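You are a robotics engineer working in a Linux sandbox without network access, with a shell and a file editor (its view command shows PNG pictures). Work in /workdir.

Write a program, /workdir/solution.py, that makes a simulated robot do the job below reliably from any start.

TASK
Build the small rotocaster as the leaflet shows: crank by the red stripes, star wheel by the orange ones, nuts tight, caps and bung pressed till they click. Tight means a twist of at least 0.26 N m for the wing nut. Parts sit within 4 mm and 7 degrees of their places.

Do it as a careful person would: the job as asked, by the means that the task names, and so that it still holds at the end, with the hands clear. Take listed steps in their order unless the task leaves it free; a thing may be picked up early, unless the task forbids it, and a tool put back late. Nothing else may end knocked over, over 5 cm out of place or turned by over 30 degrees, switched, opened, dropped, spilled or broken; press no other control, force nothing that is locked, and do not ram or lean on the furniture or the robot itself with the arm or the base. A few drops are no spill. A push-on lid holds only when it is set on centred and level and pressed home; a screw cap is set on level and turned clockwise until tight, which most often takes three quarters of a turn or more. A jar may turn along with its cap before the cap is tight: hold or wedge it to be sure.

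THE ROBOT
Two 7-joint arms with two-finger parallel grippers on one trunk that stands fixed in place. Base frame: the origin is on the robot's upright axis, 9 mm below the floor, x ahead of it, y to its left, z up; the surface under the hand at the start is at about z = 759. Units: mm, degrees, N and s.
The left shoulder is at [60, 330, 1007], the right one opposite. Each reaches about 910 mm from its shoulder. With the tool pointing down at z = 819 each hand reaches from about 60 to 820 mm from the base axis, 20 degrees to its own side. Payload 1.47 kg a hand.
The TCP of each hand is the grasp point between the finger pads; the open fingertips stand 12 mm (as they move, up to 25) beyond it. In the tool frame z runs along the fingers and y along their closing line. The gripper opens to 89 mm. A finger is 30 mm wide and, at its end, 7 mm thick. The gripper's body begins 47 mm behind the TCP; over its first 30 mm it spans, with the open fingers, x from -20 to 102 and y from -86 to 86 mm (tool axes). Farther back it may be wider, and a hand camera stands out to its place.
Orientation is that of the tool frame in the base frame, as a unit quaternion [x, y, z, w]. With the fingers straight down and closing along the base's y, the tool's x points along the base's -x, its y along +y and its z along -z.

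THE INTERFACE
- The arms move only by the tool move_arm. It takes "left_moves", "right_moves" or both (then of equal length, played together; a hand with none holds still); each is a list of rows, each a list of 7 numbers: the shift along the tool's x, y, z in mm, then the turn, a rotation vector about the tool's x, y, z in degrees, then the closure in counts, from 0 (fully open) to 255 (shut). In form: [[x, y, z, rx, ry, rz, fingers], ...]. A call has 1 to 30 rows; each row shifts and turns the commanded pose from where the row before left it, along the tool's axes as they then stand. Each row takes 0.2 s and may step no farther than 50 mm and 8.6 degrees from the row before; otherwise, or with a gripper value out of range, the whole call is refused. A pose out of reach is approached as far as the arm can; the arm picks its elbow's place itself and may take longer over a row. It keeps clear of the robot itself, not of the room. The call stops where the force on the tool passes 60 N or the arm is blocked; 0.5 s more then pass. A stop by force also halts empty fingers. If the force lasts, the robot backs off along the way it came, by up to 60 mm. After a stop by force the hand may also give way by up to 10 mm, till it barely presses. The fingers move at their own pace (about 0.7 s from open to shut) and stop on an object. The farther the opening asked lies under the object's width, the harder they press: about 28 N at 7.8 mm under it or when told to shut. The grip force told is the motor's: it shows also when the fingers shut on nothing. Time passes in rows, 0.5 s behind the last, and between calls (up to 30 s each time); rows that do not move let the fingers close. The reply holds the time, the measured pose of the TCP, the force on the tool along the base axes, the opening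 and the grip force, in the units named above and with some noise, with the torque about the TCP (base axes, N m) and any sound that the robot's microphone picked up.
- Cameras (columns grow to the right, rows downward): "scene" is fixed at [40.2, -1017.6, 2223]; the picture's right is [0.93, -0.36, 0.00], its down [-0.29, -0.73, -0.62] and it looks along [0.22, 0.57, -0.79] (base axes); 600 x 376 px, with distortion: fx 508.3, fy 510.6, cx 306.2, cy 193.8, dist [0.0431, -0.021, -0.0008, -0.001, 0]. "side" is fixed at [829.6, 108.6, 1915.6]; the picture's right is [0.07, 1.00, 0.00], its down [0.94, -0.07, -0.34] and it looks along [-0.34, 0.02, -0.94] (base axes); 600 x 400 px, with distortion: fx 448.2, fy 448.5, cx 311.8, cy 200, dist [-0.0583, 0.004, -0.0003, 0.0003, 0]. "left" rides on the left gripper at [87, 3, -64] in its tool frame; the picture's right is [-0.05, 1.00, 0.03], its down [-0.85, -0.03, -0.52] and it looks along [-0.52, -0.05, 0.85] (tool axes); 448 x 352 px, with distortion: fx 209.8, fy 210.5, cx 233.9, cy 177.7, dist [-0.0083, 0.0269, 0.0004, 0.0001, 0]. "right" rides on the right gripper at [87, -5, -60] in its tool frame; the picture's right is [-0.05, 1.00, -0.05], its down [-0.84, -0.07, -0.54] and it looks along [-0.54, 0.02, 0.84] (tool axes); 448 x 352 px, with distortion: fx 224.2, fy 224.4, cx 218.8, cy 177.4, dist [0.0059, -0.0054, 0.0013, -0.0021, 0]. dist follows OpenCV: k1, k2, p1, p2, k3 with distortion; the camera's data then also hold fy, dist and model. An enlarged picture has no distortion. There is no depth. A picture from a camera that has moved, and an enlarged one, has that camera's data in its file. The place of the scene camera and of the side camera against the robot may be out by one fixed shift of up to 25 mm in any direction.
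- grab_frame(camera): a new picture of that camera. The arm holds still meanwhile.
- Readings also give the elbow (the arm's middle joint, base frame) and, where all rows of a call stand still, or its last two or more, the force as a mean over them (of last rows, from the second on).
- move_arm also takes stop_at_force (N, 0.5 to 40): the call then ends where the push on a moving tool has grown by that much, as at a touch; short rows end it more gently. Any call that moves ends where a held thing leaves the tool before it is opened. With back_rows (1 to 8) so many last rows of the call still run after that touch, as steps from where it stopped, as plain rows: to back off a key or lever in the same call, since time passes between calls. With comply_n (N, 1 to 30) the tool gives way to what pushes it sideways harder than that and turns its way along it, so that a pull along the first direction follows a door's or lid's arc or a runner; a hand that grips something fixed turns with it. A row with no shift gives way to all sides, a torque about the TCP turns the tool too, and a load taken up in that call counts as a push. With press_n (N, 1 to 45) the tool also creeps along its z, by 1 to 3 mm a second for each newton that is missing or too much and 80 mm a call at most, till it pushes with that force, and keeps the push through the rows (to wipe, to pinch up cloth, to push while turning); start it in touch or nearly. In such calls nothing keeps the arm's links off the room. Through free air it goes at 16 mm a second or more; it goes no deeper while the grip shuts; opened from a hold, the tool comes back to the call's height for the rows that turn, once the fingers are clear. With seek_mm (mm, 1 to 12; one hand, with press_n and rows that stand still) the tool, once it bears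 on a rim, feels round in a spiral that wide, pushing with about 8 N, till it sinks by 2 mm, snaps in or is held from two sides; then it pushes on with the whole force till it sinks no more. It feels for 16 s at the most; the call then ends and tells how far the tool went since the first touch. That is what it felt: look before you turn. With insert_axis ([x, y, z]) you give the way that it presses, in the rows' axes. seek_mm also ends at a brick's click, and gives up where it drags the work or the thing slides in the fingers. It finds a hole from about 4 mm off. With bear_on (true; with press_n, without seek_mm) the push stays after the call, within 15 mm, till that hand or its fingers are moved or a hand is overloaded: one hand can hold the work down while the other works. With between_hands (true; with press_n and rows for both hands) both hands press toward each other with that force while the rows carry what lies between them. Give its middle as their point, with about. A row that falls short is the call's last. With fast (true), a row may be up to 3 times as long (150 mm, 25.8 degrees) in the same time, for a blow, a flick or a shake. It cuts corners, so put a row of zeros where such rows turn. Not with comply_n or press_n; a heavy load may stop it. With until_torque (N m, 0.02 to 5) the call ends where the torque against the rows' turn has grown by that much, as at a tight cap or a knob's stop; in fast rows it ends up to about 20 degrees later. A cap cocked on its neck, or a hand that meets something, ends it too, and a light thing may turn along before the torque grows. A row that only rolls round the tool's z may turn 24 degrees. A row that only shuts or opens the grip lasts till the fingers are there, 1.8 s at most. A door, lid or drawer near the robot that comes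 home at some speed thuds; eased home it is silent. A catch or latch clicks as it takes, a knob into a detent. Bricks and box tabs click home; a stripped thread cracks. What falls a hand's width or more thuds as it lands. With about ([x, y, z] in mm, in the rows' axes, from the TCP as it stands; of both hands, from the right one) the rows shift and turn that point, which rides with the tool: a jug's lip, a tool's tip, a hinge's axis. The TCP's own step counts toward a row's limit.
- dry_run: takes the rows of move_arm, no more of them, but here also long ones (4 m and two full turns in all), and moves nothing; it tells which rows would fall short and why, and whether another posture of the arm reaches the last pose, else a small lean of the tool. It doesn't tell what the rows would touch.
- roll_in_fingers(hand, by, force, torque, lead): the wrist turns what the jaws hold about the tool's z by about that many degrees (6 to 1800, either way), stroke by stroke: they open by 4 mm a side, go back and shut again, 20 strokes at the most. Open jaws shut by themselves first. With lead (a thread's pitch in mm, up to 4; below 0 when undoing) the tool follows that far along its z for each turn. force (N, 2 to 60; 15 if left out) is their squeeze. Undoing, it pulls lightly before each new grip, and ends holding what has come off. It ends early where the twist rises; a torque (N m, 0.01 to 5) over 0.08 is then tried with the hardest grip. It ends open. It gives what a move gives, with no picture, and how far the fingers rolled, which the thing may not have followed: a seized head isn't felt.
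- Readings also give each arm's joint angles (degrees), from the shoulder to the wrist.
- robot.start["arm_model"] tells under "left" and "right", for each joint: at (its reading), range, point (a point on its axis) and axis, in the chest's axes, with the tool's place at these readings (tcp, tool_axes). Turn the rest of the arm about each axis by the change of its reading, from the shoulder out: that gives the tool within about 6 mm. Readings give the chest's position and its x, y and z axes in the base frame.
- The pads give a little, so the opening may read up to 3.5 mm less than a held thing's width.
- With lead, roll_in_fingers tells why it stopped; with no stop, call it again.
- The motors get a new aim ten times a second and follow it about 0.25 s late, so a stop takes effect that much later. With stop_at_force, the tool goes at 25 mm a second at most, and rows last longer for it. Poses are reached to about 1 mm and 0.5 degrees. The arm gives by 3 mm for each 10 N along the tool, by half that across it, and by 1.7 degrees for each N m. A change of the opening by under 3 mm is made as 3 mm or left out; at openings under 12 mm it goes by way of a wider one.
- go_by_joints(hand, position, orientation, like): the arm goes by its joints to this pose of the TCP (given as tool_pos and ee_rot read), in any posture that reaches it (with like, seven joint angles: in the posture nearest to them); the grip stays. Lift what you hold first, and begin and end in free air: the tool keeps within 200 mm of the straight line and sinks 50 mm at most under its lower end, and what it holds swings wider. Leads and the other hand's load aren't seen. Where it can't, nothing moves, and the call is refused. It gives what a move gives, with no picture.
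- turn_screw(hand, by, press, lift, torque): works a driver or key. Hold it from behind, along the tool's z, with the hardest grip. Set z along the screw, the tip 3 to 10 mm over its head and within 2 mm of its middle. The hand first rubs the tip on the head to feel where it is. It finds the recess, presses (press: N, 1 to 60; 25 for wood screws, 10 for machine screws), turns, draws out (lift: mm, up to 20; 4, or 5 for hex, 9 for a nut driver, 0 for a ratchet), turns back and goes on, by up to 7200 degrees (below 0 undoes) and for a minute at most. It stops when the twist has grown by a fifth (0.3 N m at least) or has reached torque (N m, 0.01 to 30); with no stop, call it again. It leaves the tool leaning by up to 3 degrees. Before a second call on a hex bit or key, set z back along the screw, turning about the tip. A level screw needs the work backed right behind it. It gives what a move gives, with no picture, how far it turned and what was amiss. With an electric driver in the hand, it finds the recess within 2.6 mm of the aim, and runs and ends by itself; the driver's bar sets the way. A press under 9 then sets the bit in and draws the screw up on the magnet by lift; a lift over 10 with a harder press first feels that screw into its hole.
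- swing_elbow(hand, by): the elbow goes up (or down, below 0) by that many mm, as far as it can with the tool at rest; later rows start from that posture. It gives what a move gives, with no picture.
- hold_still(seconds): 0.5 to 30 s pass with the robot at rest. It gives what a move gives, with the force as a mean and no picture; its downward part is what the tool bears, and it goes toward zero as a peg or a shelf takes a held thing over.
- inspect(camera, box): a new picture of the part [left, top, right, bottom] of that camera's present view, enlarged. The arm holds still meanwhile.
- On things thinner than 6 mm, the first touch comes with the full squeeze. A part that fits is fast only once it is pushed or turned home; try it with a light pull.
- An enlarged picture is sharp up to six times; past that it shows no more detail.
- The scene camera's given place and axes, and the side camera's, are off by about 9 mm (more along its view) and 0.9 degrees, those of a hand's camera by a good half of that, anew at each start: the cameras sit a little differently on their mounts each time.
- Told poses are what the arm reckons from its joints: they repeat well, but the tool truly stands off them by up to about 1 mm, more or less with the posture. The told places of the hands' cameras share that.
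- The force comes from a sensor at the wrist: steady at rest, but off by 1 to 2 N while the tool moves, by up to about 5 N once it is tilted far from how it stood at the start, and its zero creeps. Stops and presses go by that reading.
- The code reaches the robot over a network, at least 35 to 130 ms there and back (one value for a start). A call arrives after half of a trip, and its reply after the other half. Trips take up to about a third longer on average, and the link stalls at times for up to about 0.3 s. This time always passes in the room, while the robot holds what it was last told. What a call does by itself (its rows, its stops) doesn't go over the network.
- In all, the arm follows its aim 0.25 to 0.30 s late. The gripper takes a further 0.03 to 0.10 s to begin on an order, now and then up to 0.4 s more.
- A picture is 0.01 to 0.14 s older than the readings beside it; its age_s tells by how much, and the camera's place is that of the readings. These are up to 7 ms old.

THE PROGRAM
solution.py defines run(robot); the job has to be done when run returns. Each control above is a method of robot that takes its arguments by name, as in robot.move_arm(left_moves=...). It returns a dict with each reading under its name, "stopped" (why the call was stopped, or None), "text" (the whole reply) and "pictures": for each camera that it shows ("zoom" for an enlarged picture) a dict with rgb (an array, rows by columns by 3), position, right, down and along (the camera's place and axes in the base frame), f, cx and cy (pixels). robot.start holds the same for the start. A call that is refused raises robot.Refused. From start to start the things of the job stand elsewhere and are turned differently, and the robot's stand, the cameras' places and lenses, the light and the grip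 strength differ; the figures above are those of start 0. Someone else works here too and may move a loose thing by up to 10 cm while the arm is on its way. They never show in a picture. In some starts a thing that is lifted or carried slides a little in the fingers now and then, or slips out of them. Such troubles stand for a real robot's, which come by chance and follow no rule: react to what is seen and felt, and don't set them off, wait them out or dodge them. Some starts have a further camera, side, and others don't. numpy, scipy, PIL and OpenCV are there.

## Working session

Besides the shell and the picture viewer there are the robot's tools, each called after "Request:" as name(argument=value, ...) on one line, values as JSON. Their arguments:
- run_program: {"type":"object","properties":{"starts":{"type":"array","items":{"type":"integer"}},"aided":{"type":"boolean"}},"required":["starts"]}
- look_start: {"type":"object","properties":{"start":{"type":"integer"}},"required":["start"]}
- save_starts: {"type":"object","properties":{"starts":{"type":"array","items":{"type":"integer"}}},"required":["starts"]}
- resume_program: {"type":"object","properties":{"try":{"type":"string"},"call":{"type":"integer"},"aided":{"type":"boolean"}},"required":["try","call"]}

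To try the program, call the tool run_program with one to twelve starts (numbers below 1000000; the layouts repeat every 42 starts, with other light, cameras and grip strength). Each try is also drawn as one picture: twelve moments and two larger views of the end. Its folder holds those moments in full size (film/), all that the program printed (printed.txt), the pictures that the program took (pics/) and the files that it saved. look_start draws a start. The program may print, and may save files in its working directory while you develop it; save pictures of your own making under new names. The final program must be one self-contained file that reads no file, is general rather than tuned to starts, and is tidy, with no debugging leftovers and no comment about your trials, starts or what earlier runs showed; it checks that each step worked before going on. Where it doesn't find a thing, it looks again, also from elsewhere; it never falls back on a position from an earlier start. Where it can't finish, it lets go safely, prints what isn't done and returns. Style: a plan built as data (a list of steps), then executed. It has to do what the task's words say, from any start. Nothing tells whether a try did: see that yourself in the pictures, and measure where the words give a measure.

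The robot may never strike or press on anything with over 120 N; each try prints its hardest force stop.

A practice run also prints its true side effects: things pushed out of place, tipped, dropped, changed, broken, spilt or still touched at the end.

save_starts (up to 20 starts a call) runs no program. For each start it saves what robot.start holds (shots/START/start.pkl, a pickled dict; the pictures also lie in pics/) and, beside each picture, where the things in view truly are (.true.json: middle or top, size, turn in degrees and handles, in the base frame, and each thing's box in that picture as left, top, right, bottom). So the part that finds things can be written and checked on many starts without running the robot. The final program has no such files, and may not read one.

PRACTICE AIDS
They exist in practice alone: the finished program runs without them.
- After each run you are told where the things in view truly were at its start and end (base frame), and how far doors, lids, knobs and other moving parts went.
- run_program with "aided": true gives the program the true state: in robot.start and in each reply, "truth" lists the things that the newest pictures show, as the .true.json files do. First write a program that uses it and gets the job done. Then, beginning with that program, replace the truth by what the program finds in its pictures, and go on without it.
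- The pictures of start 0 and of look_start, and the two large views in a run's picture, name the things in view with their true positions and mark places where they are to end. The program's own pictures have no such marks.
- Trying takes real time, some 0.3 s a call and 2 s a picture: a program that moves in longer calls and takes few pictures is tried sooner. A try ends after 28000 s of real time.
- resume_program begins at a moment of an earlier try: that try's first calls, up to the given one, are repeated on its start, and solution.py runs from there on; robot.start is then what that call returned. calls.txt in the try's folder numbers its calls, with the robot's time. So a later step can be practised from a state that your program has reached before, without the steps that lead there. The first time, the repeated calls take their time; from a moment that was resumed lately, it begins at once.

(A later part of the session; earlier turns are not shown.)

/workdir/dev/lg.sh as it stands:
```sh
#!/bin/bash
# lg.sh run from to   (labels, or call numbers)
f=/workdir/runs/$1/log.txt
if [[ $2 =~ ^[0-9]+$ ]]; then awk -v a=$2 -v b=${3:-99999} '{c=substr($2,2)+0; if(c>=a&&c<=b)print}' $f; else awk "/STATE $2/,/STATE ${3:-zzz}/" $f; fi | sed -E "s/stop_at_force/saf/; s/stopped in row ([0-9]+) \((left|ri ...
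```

```bash
cd /workdir && cat src/g_planning.py; dev/lg.sh 020_start0 840 | grep -E " X |PRINT|until" | cut -c1-150 | head -90; ls runs/020_start0 runs/020_start0/film
```

```text
# ---------------------------------------------------------------------------
# Choosing the arm and the grip
# ---------------------------------------------------------------------------

# A point between the pads, the closing line, the width there, how far the fingertips may go past
# the point, and how much worse this grip is than the best.
Grip = collections.namedtuple("Grip", "point axis width deepest cost", defaults=(0,))
CAP_GRIPS = [Grip((0, 0, 11), X, 38.6, 8), Grip((0, 0, 14), Y, 14.2, 5.5, 1)]
MOULD_GRIPS = [Grip((0, 0, 16), Y, 53.8, 11), Grip((0, 0, 16), X, 69.8, 11, 1)]
GRIPS = {
    "peg": [Grip((0, 0, 38), Y, 14, 14)],
    "rest": [Grip((0, 0, 102), Y, 36, 20), Grip((0, 0, 100), X, 80, 20, 4)],
    "upright": [Grip((0, 0, 125), Y, 15, 20), Grip((0, 0, 134), X, 28, 8, 2)],
    "outer frame": [grip for a, b in itertools.product((1, -1), repeat=2) for grip in (
        Grip((106.5 * a, 38 * b, 17), X, 14.2, 14), Grip((36 * a, 78.1 * b, 8), Y, 14, 5.5, 3))],
    "inner frame": [Grip((x, y, 17), Y, 12.1, 14) for x in (-27, 27) for y in (-52.15, 52.15)],
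    "blue cap": CAP_GRIPS, "black cap": CAP_GRIPS,
    "crank": [Grip((35, -52, 0), Y, 17.8, 5.5), Grip((7.8, 0, 0), X, 15.6, 5.5, 2)],
    "star wheel": [Grip((0, 0, 17), X, 42.4, 36), Grip((0, 0, 13), Y, 14, 14, 1)],
    "lower mould": MOULD_GRIPS, "upper mould": MOULD_GRIPS,
    "batten": [Grip((0, 0, 5.5), Y, 32, 3.5), Grip((28, 0, 5.5), Y, 32, 3.5, 3)],
    "wing nut": [Grip((0, 0, 16), Y, 3.2, 3.5)],
    "bung": [Grip((0, 0, 18), Y, 18, 8)],
}
DEPTHS, SIDE_SHIFTS = (36, 20, 14, 11, 8, 5.5, 3.5, 1.5), (0, -6, 6, -11, 11)
MOST_LEAN, MOST_COST, RELAY_COST = 62, 45, 15
HOP = 6  # how far over the table a part may be let go when the fingers touch down first

# hold is the part's pose in the tool frame; start and goal are its poses before and after.
Transfer = collections.namedtuple("Transfer", "cost arm hold width start goal")
# The level stretch that a part comes in by, from its goal, and whether the tool must stand on its axis.
Arrival = collections.namedtuple("Arrival", "back coaxial", defaults=(0 * Z, False))


def alike(thing, T):
    """All poses in which the thing looks as it does at T."""
    middle = thing.shape.middle
    return [T @ pose(middle - R @ middle, R) for R in KINDS[thing.name].symmetry]


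def lean_cost(T):
    """Leaning is bad, the more so with the camera low; pads that slope can't be trusted."""
    camera, slope, along = np.moveaxis(T[..., 2, :3], -1, 0)
    lean = np.degrees(np.arccos(np.clip(-along, -1, 1)))
    cost = (lean / 18) ** 2 + 4 * np.minimum(camera, 0) ** 2 + 40 * slope ** 2
    return np.where(lean < MOST_LEAN, cost, np.inf)


def reach_cost(arm, T, rise):
    """How awkward T and the way down to it are for the arm."""
    slack = np.inf
    for P in (T, shifted(T, Z * rise)):
        joints = arm.posture(P)
        if joints is None:
            return np.inf
        slack = min(slack, arm.slack(joints))
    return max(20 - slack, 0) * 0.2


def room_cost(obstacles, T, width, back=0 * Z):
    """How tight it is for the hand at T, shut and a little open, coming from above and then from `back`."""
    room = obstacles.clearance(T, width)
    for offset in (0 * Z, back + 12 * Z, back + 35 * Z, back + 80 * Z) + (back,) * bool(back.any()):
        if room > 1.2:
            room = min(room, obstacles.clearance(shifted(T, offset), min(width + 6, FULL_GAP)))
    return max(4 - room, 0) if room > 1.2 else np.inf


def easiest(bench, poses, gap, *touched):
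    """The arm, and that one of the tool poses, which it reaches best without touching other things."""
    obstacles, best = bench.obstacles(*touched), (np.inf, None, None)
    for T, arm in itertools.product(sorted(poses, key=lean_cost), bench.arms):
        cost = lean_cost(T) + (arm is not bench.active)
        if cost < best[0]:
            cost += reach_cost(arm, T, obstacles.rise(T, hand_points(0)))
        if cost < best[0]:
            best = min(best, (cost + room_cost(obstacles, T, gap), arm, T), key=lambda entry: entry[0])
    if best[1] is None:
        raise Trouble("neither hand can get there")
    return best[1:]


def seats(bench, grip, R):
    """(cost, tool pose within the part) for each way to seat the pads at a grip; the best comes first."""
    point, reach = np.array(grip.point) * bench.scale, tip_reach(grip.width * bench.scale)
    return sorted(((0.15 * abs(aside) + 3 * np.log(grip.deepest / depth + 1) - 2,
                    pose(point + R @ [aside, 0, depth * bench.scale - reach], R))
                   for depth in DEPTHS if depth <= grip.deepest for aside in SIDE_SHIFTS), key=lambda seat: seat[0])


def orientations(grip):
    """The ways in which the tool may point at a grip, as rotations within the part."""
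    for side, tilt in itertools.product((1, -1), np.arange(0, 360, 7.5)):
        y, z = side * grip.axis, turn(grip.axis * tilt) @ -Z
        yield np.column_stack([np.cross(y, z), y, z])


def free_spots(bench, thing):
    """Roomy places on the table: a handy one for each arm, and two that both may reach."""
    free = np.uint8(bench.bare > 0.5)
    for other in bench.things:
        if other is not thing:
            paint(free, footprint(other), 0)
    room = cv2.distanceTransform(free, cv2.DIST_L2, 5) * CELL - 0.9 * thing.shape.radius
    points = cell_points(bench.table)
    stretch = [np.abs(np.linalg.norm((points - arm.shoulder)[..., :2], axis=-1) - 450) for arm in bench.arms]
    spots, taken = [], room < 5
    for awkward in (np.maximum(*stretch),) * 2 + tuple(stretch):
        worth = np.minimum(room, 70) - np.maximum(awkward - 60, 0) / 3 - np.linalg.norm(points - thing.middle, axis=-1) / 30
        if not taken.all():
            spots.append(points[~taken][worth[~taken].argmax()])
            taken = taken | (np.linalg.norm(points - spots[-1], axis=-1) < 60)
    return spots


def lying(thing, spots, up):
    """Poses in which the thing can be set down at the spots with this axis up."""
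    shape = thing.shape
    return [pose(spot - R @ shape.middle * [1, 1, 0] - Z * (shape.vertices @ R[2]).min(), R)
            for spot in spots for R in attitudes(up, KINDS[thing.name].symmetry, 45)]


def route_cost(route):
    return sum(transfer.cost + RELAY_COST for transfer in route) - RELAY_COST if route else np.inf


class Planner:
    """Finds ways to move one thing while all else stands still."""

    def __init__(self, bench, thing):
        self.bench, self.thing, self.obstacles, self.known = bench, thing, bench.obstacles(thing), {}
        self.itself = Obstacles([Thing(thing.name, thing.shape, np.eye(4))], -np.inf)

    def recall(self, function, *arguments):
        key = (function, *[np.int32(a * 100 + 1e6 + 0.3).tobytes() if isinstance(a, np.ndarray) else a for a in arguments])
            self.known[key] = function(*arguments)

    def reach(self, arm, T):
        points = np.vstack([hand_points(40), Z * 25 - T[2, :3] * np.ptp(self.thing.shape.vertices[:, 2])])
        mishaps = sum((np.abs(twist_between(T, U)) < [20, 20, 60, 10, 10, 10]).all() for U in self.bench.mishaps)
        return reach_cost(arm, T, max(self.obstacles.rise(T, points), 50)) + min(2 * mishaps ** 2, 18)

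    def best_end(self, arm, poses, grasp, seat, width, back, worst):
        """(cost, pose) for that one of the part's poses at which the arm holds it best."""
        best, leans = (np.inf, None), lean_cost(poses @ grasp)
        for i in np.argsort(leans.round(2), kind="stable"):
            cost = leans[i]
            if cost < worst:
                cost += self.recall(self.reach, arm, poses[i] @ grasp)
            if cost < worst:
                cost += self.recall(room_cost, self.obstacles, poses[i] @ seat, width, back)
            if cost < worst:
                best, worst = (cost, poses[i]), cost - 1 - (len(poses) > 8) * 2
        return best

    def transfer(self, starts, goals, arrival, worst):
        """The best way to bring the thing with one grip from one of the starts to one of the goals, or None."""
        ends = [np.array([U for T in poses for U in alike(self.thing, T)]) for poses in (starts, goals)]
        order, worst, best = np.argsort([len(poses) for poses in ends]), min(worst, MOST_COST), None
        options = [([lean_cost(poses @ pose(R=R)).min() for poses in ends] + [grip.cost], grip, R)
                   for grip in GRIPS[self.thing.name] for R in orientations(grip)]
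        for least, grip, R in sorted(options, key=lambda option: sum(option[0])):
            width = grip.width * self.bench.scale
            ways = seats(self.bench, grip, R) if sum(least) < worst and width < FULL_GAP - 2 else []
            if arrival.coaxial:
                ways = [(cost, seat) for cost, seat in ways if np.abs(seat[:2, 2:]).max() < 0.01]
            for (seat_cost, seat), arm in itertools.product(ways, self.bench.arms):
                costs, chosen = least + [seat_cost + 0.4 * (arm is not self.bench.active)], [None, None]
                if sum(costs) >= worst or self.recall(self.itself.clearance, seat, width + 3) < 1:
                    continue
                for i in order:
                    if sum(costs) < worst:
                        costs[i], chosen[i] = self.best_end(
                            arm, ends[i], ways[0][1], seat, width, arrival.back * i, worst - sum(costs) + costs[i])
                if sum(costs) < worst:
                    worst, best = sum(costs) - 0.3, Transfer(sum(costs), arm, inverse(seat), width, *chosen)
        return best

    def route(self, goals, arrival, legs, worst=np.inf):
        """Up to so many transfers that bring the thing to a goal, by way of the table; [] if there are none."""
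        direct, kind = self.transfer([self.thing.pose], goals, arrival, worst), KINDS[self.thing.name]
        best, worst = ([direct], direct.cost) if direct else ([], worst)
        for up in kind.ups + kind.odd_ups * (legs > 2) if legs > 1 and worst > RELAY_COST + 3 else ():
            stops = lying(self.thing, self.recall(free_spots, self.bench, self.thing), up)
            last = stops and self.transfer(stops, goals, arrival, worst - RELAY_COST)
            if last:
                seat = inverse(last.hold)
                stops = [shifted(T, Z * HOP) for T in stops if self.best_end(
                    last.arm, np.array(alike(self.thing, T)), seat, seat, last.width, 0 * Z, last.cost + 3)[0] < np.inf]
                first = stops and self.route(stops, Arrival(), legs - 1, worst - RELAY_COST - last.cost)
                if first:
                    best, worst = first + [last], route_cost(first + [last])
        return best
[c841 p0] r {p3, until_torque: .1} [443.5 128.7 975.] F [-.9 -.5 2.7] M [-.01 .01 .05] g 3.1
[c841 p0] X turn 5.43 -97.9 [-.8 -.3 2.8] .05 3.1
[c846 p0] X regrip 4.83 81.9 [. -.3 .1] .0 3.1
[c847 p0] r {p3, until_torque: .1} [443.9 128.7 974.] F [-.7 -.9 4.1] M [-.03 .01 .05] g 3.1
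[c847 p0] X turn 4.43 -94.9 [-.6 -.9 4.3] .05 3.1
[c852 p0] X regrip 4.03 85.1 [-.2 .1 -.1] .03 3.1
[c853 p0] r {p3, until_torque: .1} [443.9 129.1 973.] F [-.9 -1.2 4.3] M [-.03 . .05] g 3.1
[c853 p0] X turn 3.43 -95.4 [-.9 -1.2 4.5] .05 3.1
[c858 p0] X regrip 3.03 84.3 [.3 -.1 1.] .02 3.1
[c859 p0] r {p3, until_torque: .1} [443.8 128.9 972.1] F [-.9 -.9 3.1] M [. -.01 .06] g 3.1
[c859 p0] X turn 2.53 -96.5 [-.6 -1. 3.3] .06 3.1
[c864 p0] X regrip 2.63 83.4 [-.3 . 2.1] .0 3.1
[c865 p0] r {p3, until_torque: .1} [444. 129. 971.7] F [-1.5 -.9 3.8] M [. -.01 .06] g 3.1
[c865 p0] X turn 2.13 -97.4 [-1.1 -.8 3.9] .06 3.1
[c870 p0] X regrip 2.23 82.7 [-.7 .4 .4] .05 3.1
[c871 p0] r {p3, until_torque: .1} [444.4 129.2 971.3] F [-1.1 -.1 3.7] M [.05 -.03 .06] g 3.1
[c871 p0] X turn 1.73 -99.2 [-.9 .1 3.9] .06 3.1
[c876 p0] X regrip 1.93 80.9 [-.2 .3 2.1] .03 3.1
[c877 p0] r {p4, until_torque: .1} [443.9 129.4 971.] F [-.4 -1. 3.9] M [.04 . .06] g 3.1
[c877 p0] X turn 1.43 -99.4 [-.1 -.8 3.8] .06 3.1
[c882 p0] X regrip .93 80.6 [-.1 -.1 -.1] .04 3.1
[c883 p0] r {p4, until_torque: .1} [444.4 129.4 970.2] F [-1.2 . 3.1] M [.08 -.06 .06] g 3.1
[c884 p0] r {p4, until_torque: .1} [444.6 129.1 970.2] F [-.9 . 3.6] M [-.01 -.03 .05] g 3.1
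[c885 p0] r {p4, until_torque: .1} [444.5 129.1 970.2] F [-1. .1 3.6] M [.04 . .05] g 3.1
[c885 p0] X turn .63 -100.1 [-.7 .4 3.6] .05 3.1
[c890 p0] X regrip .63 80.0 [-1.9 .3 2.2] .06 3.1
[c891 p0] r {p3, until_torque: .1} [443.7 129.7 970.] F [-1.1 .7 3.3] M [.11 -.06 .05] g 3.1
[c892 p0] r {p3, until_torque: .1} [444.7 129.5 969.7] F [-1.5 -.4 3.8] M [-.02 -.01 .04] g 3.1
[c893 p0] r {p3, until_torque: .1} [444.6 129.2 969.6] F [-.1 1. 3.2] M [.02 -.05 .06] g 3.1
[c893 p0] X turn .03 -100.6 [.2 1.3 3.4] .06 3.1
[c898 p0] X regrip .53 79.3 [-.7 . 2.] .03 3.1
[c899 p0] r {p4, until_torque: .1} [444.3 128.8 969.9] F [-1.1 -1.2 3.6] M [.11 -.05 .05] g 3.1
[c900 p0] r {p4, until_torque: .1} [443.9 128.6 969.6] F [-1. -.5 4.] M [.07 -.02 .05] g 3.1
[c901 p0] r {p4, until_torque: .1} [443.9 128.6 969.6] F [-.7 -.6 3.7] M [.07 . .04] g 3.1
[c901 p0] X turn .03 -100.6 [-.6 -.3 3.6] .04 3.1
[c906 p0] X regrip -.37 79.4 [.1 -.1 .1] .0 3.1
[c907 p0] r {p4, until_torque: .1} [444. 129.4 969.] F [-1.7 -2.1 4.1] M [.06 .02 .05] g 3.1
[c908 p0] r {p4, until_torque: .1} [444. 129.5 968.7] F [-.9 -.3 3.8] M [.09 -.06 .05] g 3.1
[c909 p0] r {p4, until_torque: .1} [444. 129.6 968.8] F [-1.1 -.5 4.8] M [.02 -.05 .05] g 3.1
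[c909 p0] X turn -.77 -101.1 [-.8 . 4.8] .05 3.1
[c914 p0] X regrip -.57 78.8 [-.6 . 2.2] .05 3.1
[c915 p0] r {p4, until_torque: .1} [444. 129.6 968.8] F [-2.4 -1.4 5.] M [.06 . .05] g 3.1
[c916 p0] r {p4, until_torque: .1} [444.5 129.5 968.5] F [-1.5 -.7 3.9] M [.07 -.05 .04] g 3.1
[c917 p0] r {p4, until_torque: .1} [444.6 129.4 968.3] F [-1.9 -1.2 5.1] M [.05 . .05] g 3.1
[c917 p0] X turn -1.27 -101.0 [-1.6 -.7 5.] .05 3.1
[c922 p0] X regrip -1.27 79.3 [. -.2 -.1] .02 3.1
[c923 p0] r {p4, until_torque: .1} [443.9 129.4 968.] F [-.9 -.5 3.7] M [.13 -.02 .05] g 3.1
[c924 p0] r {p4, until_torque: .1} [443.8 129.3 967.6] F [-.6 -.1 4.1] M [.01 -.1 .05] g 3.1
[c925 p0] r {p4, until_torque: .1} [444. 129.6 967.7] F [-1.8 -2.5 4.5] M [.22 -.07 .11] g 3.1
[c925 p0] X turn -1.87 -101.0 [-1.5 -2.1 4.3] .11 3.1
[c930 p0] X regrip -1.67 79.1 [-.5 .2 .5] .03 3.1
[c931 p0] r {p4, until_torque: .1} stopped in row 18 (right hand): the torque grew by the amount asked; the commanded pose is now the measured on [443
[c931 p0] X turn -1.77 28.7 [-.3 -.4 .4] -.01 3.1
[c932 p0] X step -1.87 27.0 [-1.1 -1.6 4.4] .08 3.1
[c933 p0] X step -1.87 25.2 [-.4 -1.2 3.1] .07 3.1
[c934 p0] X step -1.87 23.2 [-.5 -2. 4.2] .07 3.1
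[c935 p0] X step -1.87 21.0 [-.4 -1.3 3.2] .08 3.1
[c936 p0] X step -1.87 18.9 [-.4 -.9 3.1] .07 3.1
[c937 p0] X step -1.87 16.8 [-.8 -.9 3.3] .07 3.1
[c938 p0] X step -1.87 15.2 [-1. -.9 3.2] .06 3.1
[c939 p0] X step -1.97 12.9 [-1. -1.6 4.4] .06 3.1
[c940 p0] X step -1.97 10.9 [-.6 -1.8 4.5] .05 3.1
[c941 p0] X step -1.97 9.2 [-.6 -1.6 4.6] .05 3.1
[c942 p0] X step -1.97 7.0 [-1.1 -1.7 4.5] .05 3.1
[c943 p0] X step -1.97 4.9 [-1.2 -1.7 4.4] .05 3.1
[c944 p0] X step -1.97 .1 [-.8 -1.7 4.6] .06 3.1
[c945 p0] X step -2.07 -5.0 [-.2 .4 4.3] .04 3.1
[c946 p0] X step -2.07 -10.2 [.4 .2 4.5] .06 3.1
[c947 p0] X step -2.07 -14.9 [.4 .7 3.1] .06 3.1
[c948 p0] X step -2.07 -20.1 [.1 .7 4.5] .06 3.1
[c949 p0] X step -2.07 -24.7 [.4 .3 3.1] .05 3.1
[c950 p0] X step -2.17 -29.7 [.3 .8 3.2] .06 3.1
[c951 p0] X step -2.17 -35.2 [-.1 .3 4.3] .02 3.1
[c952 p0] X step -2.37 -40.2 [.3 .2 4.6] .06 3.1
[c953 p0] X step -2.37 -45.0 [.3 .6 2.9] .03 3.1
[c953 p0] PRINT ~~~~~~~~~^^^^^^^^^^^^^
[c953 p0] PRINT real 612 cpu 1 pics 0
runs/020_start0:
calls.txt
data.pkl
film
film.png
log.txt
pics
printed.txt
solution.py
start.pkl
states.pkl
texts.txt

runs/020_start0/film:
00_1424s.png
01_1424s.png
02_1500s.png
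03_1500s.png
04_1500s.png
05_1580s.png
06_1580s.png
07_1664s.png
08_1664s.png
09_1664s.png
10_1697s.png
11_1697s.png
```

View /workdir/runs/020_start0/film.png

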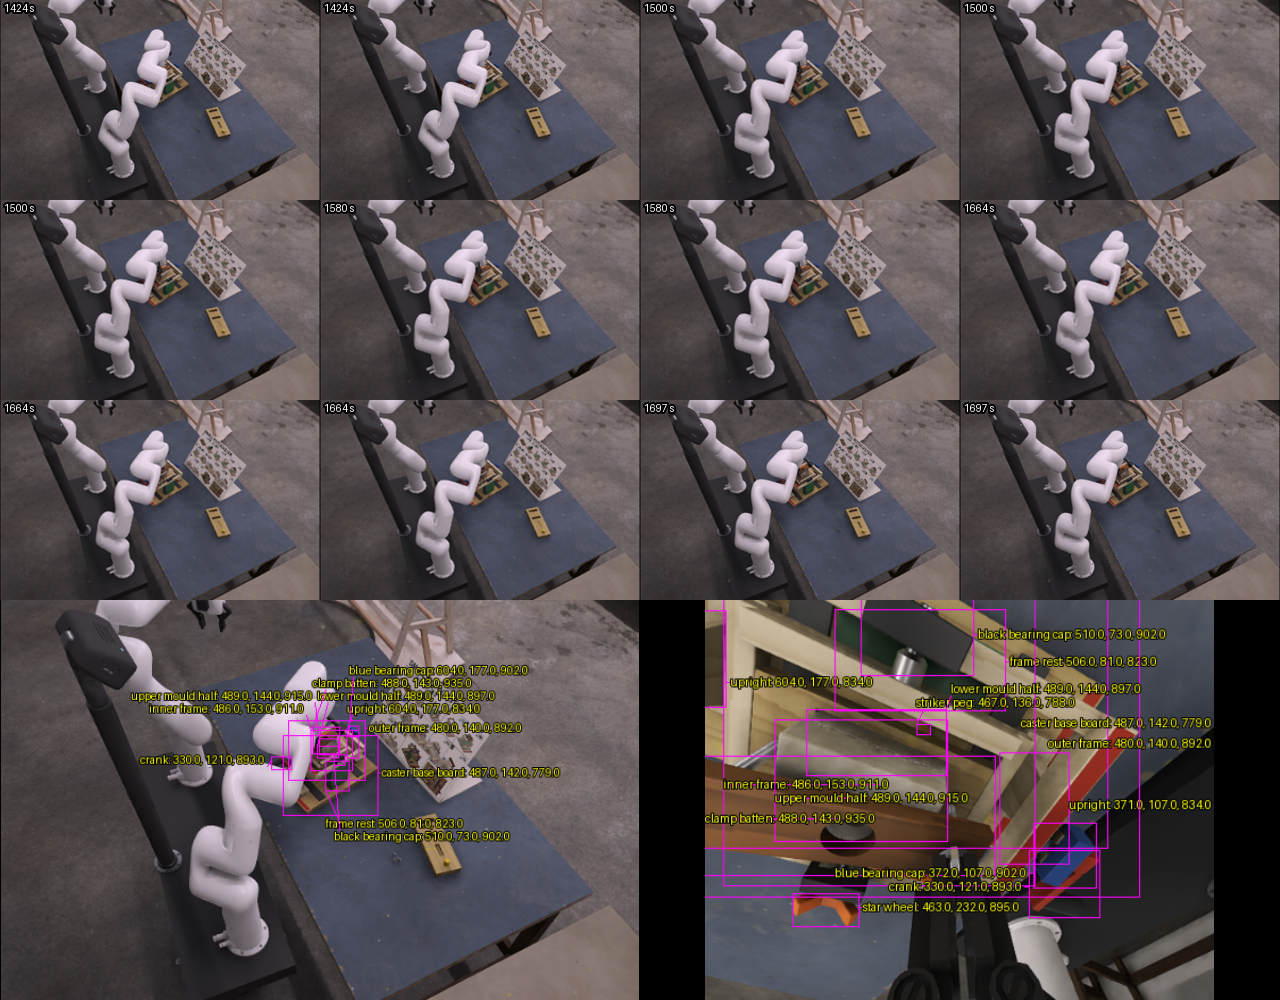

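```bash
cd /workdir; cat runs/020_start0/printed.txt | tail -60 | cut -c1-400
```

```text
c953 ~~~~~~~~~^^^^^^^^^^^^^
  File "solution.py", line 2338, in screw_down
    raise RuntimeError('done')
RuntimeError: done

c953 real 612 cpu 1 pics 0
```

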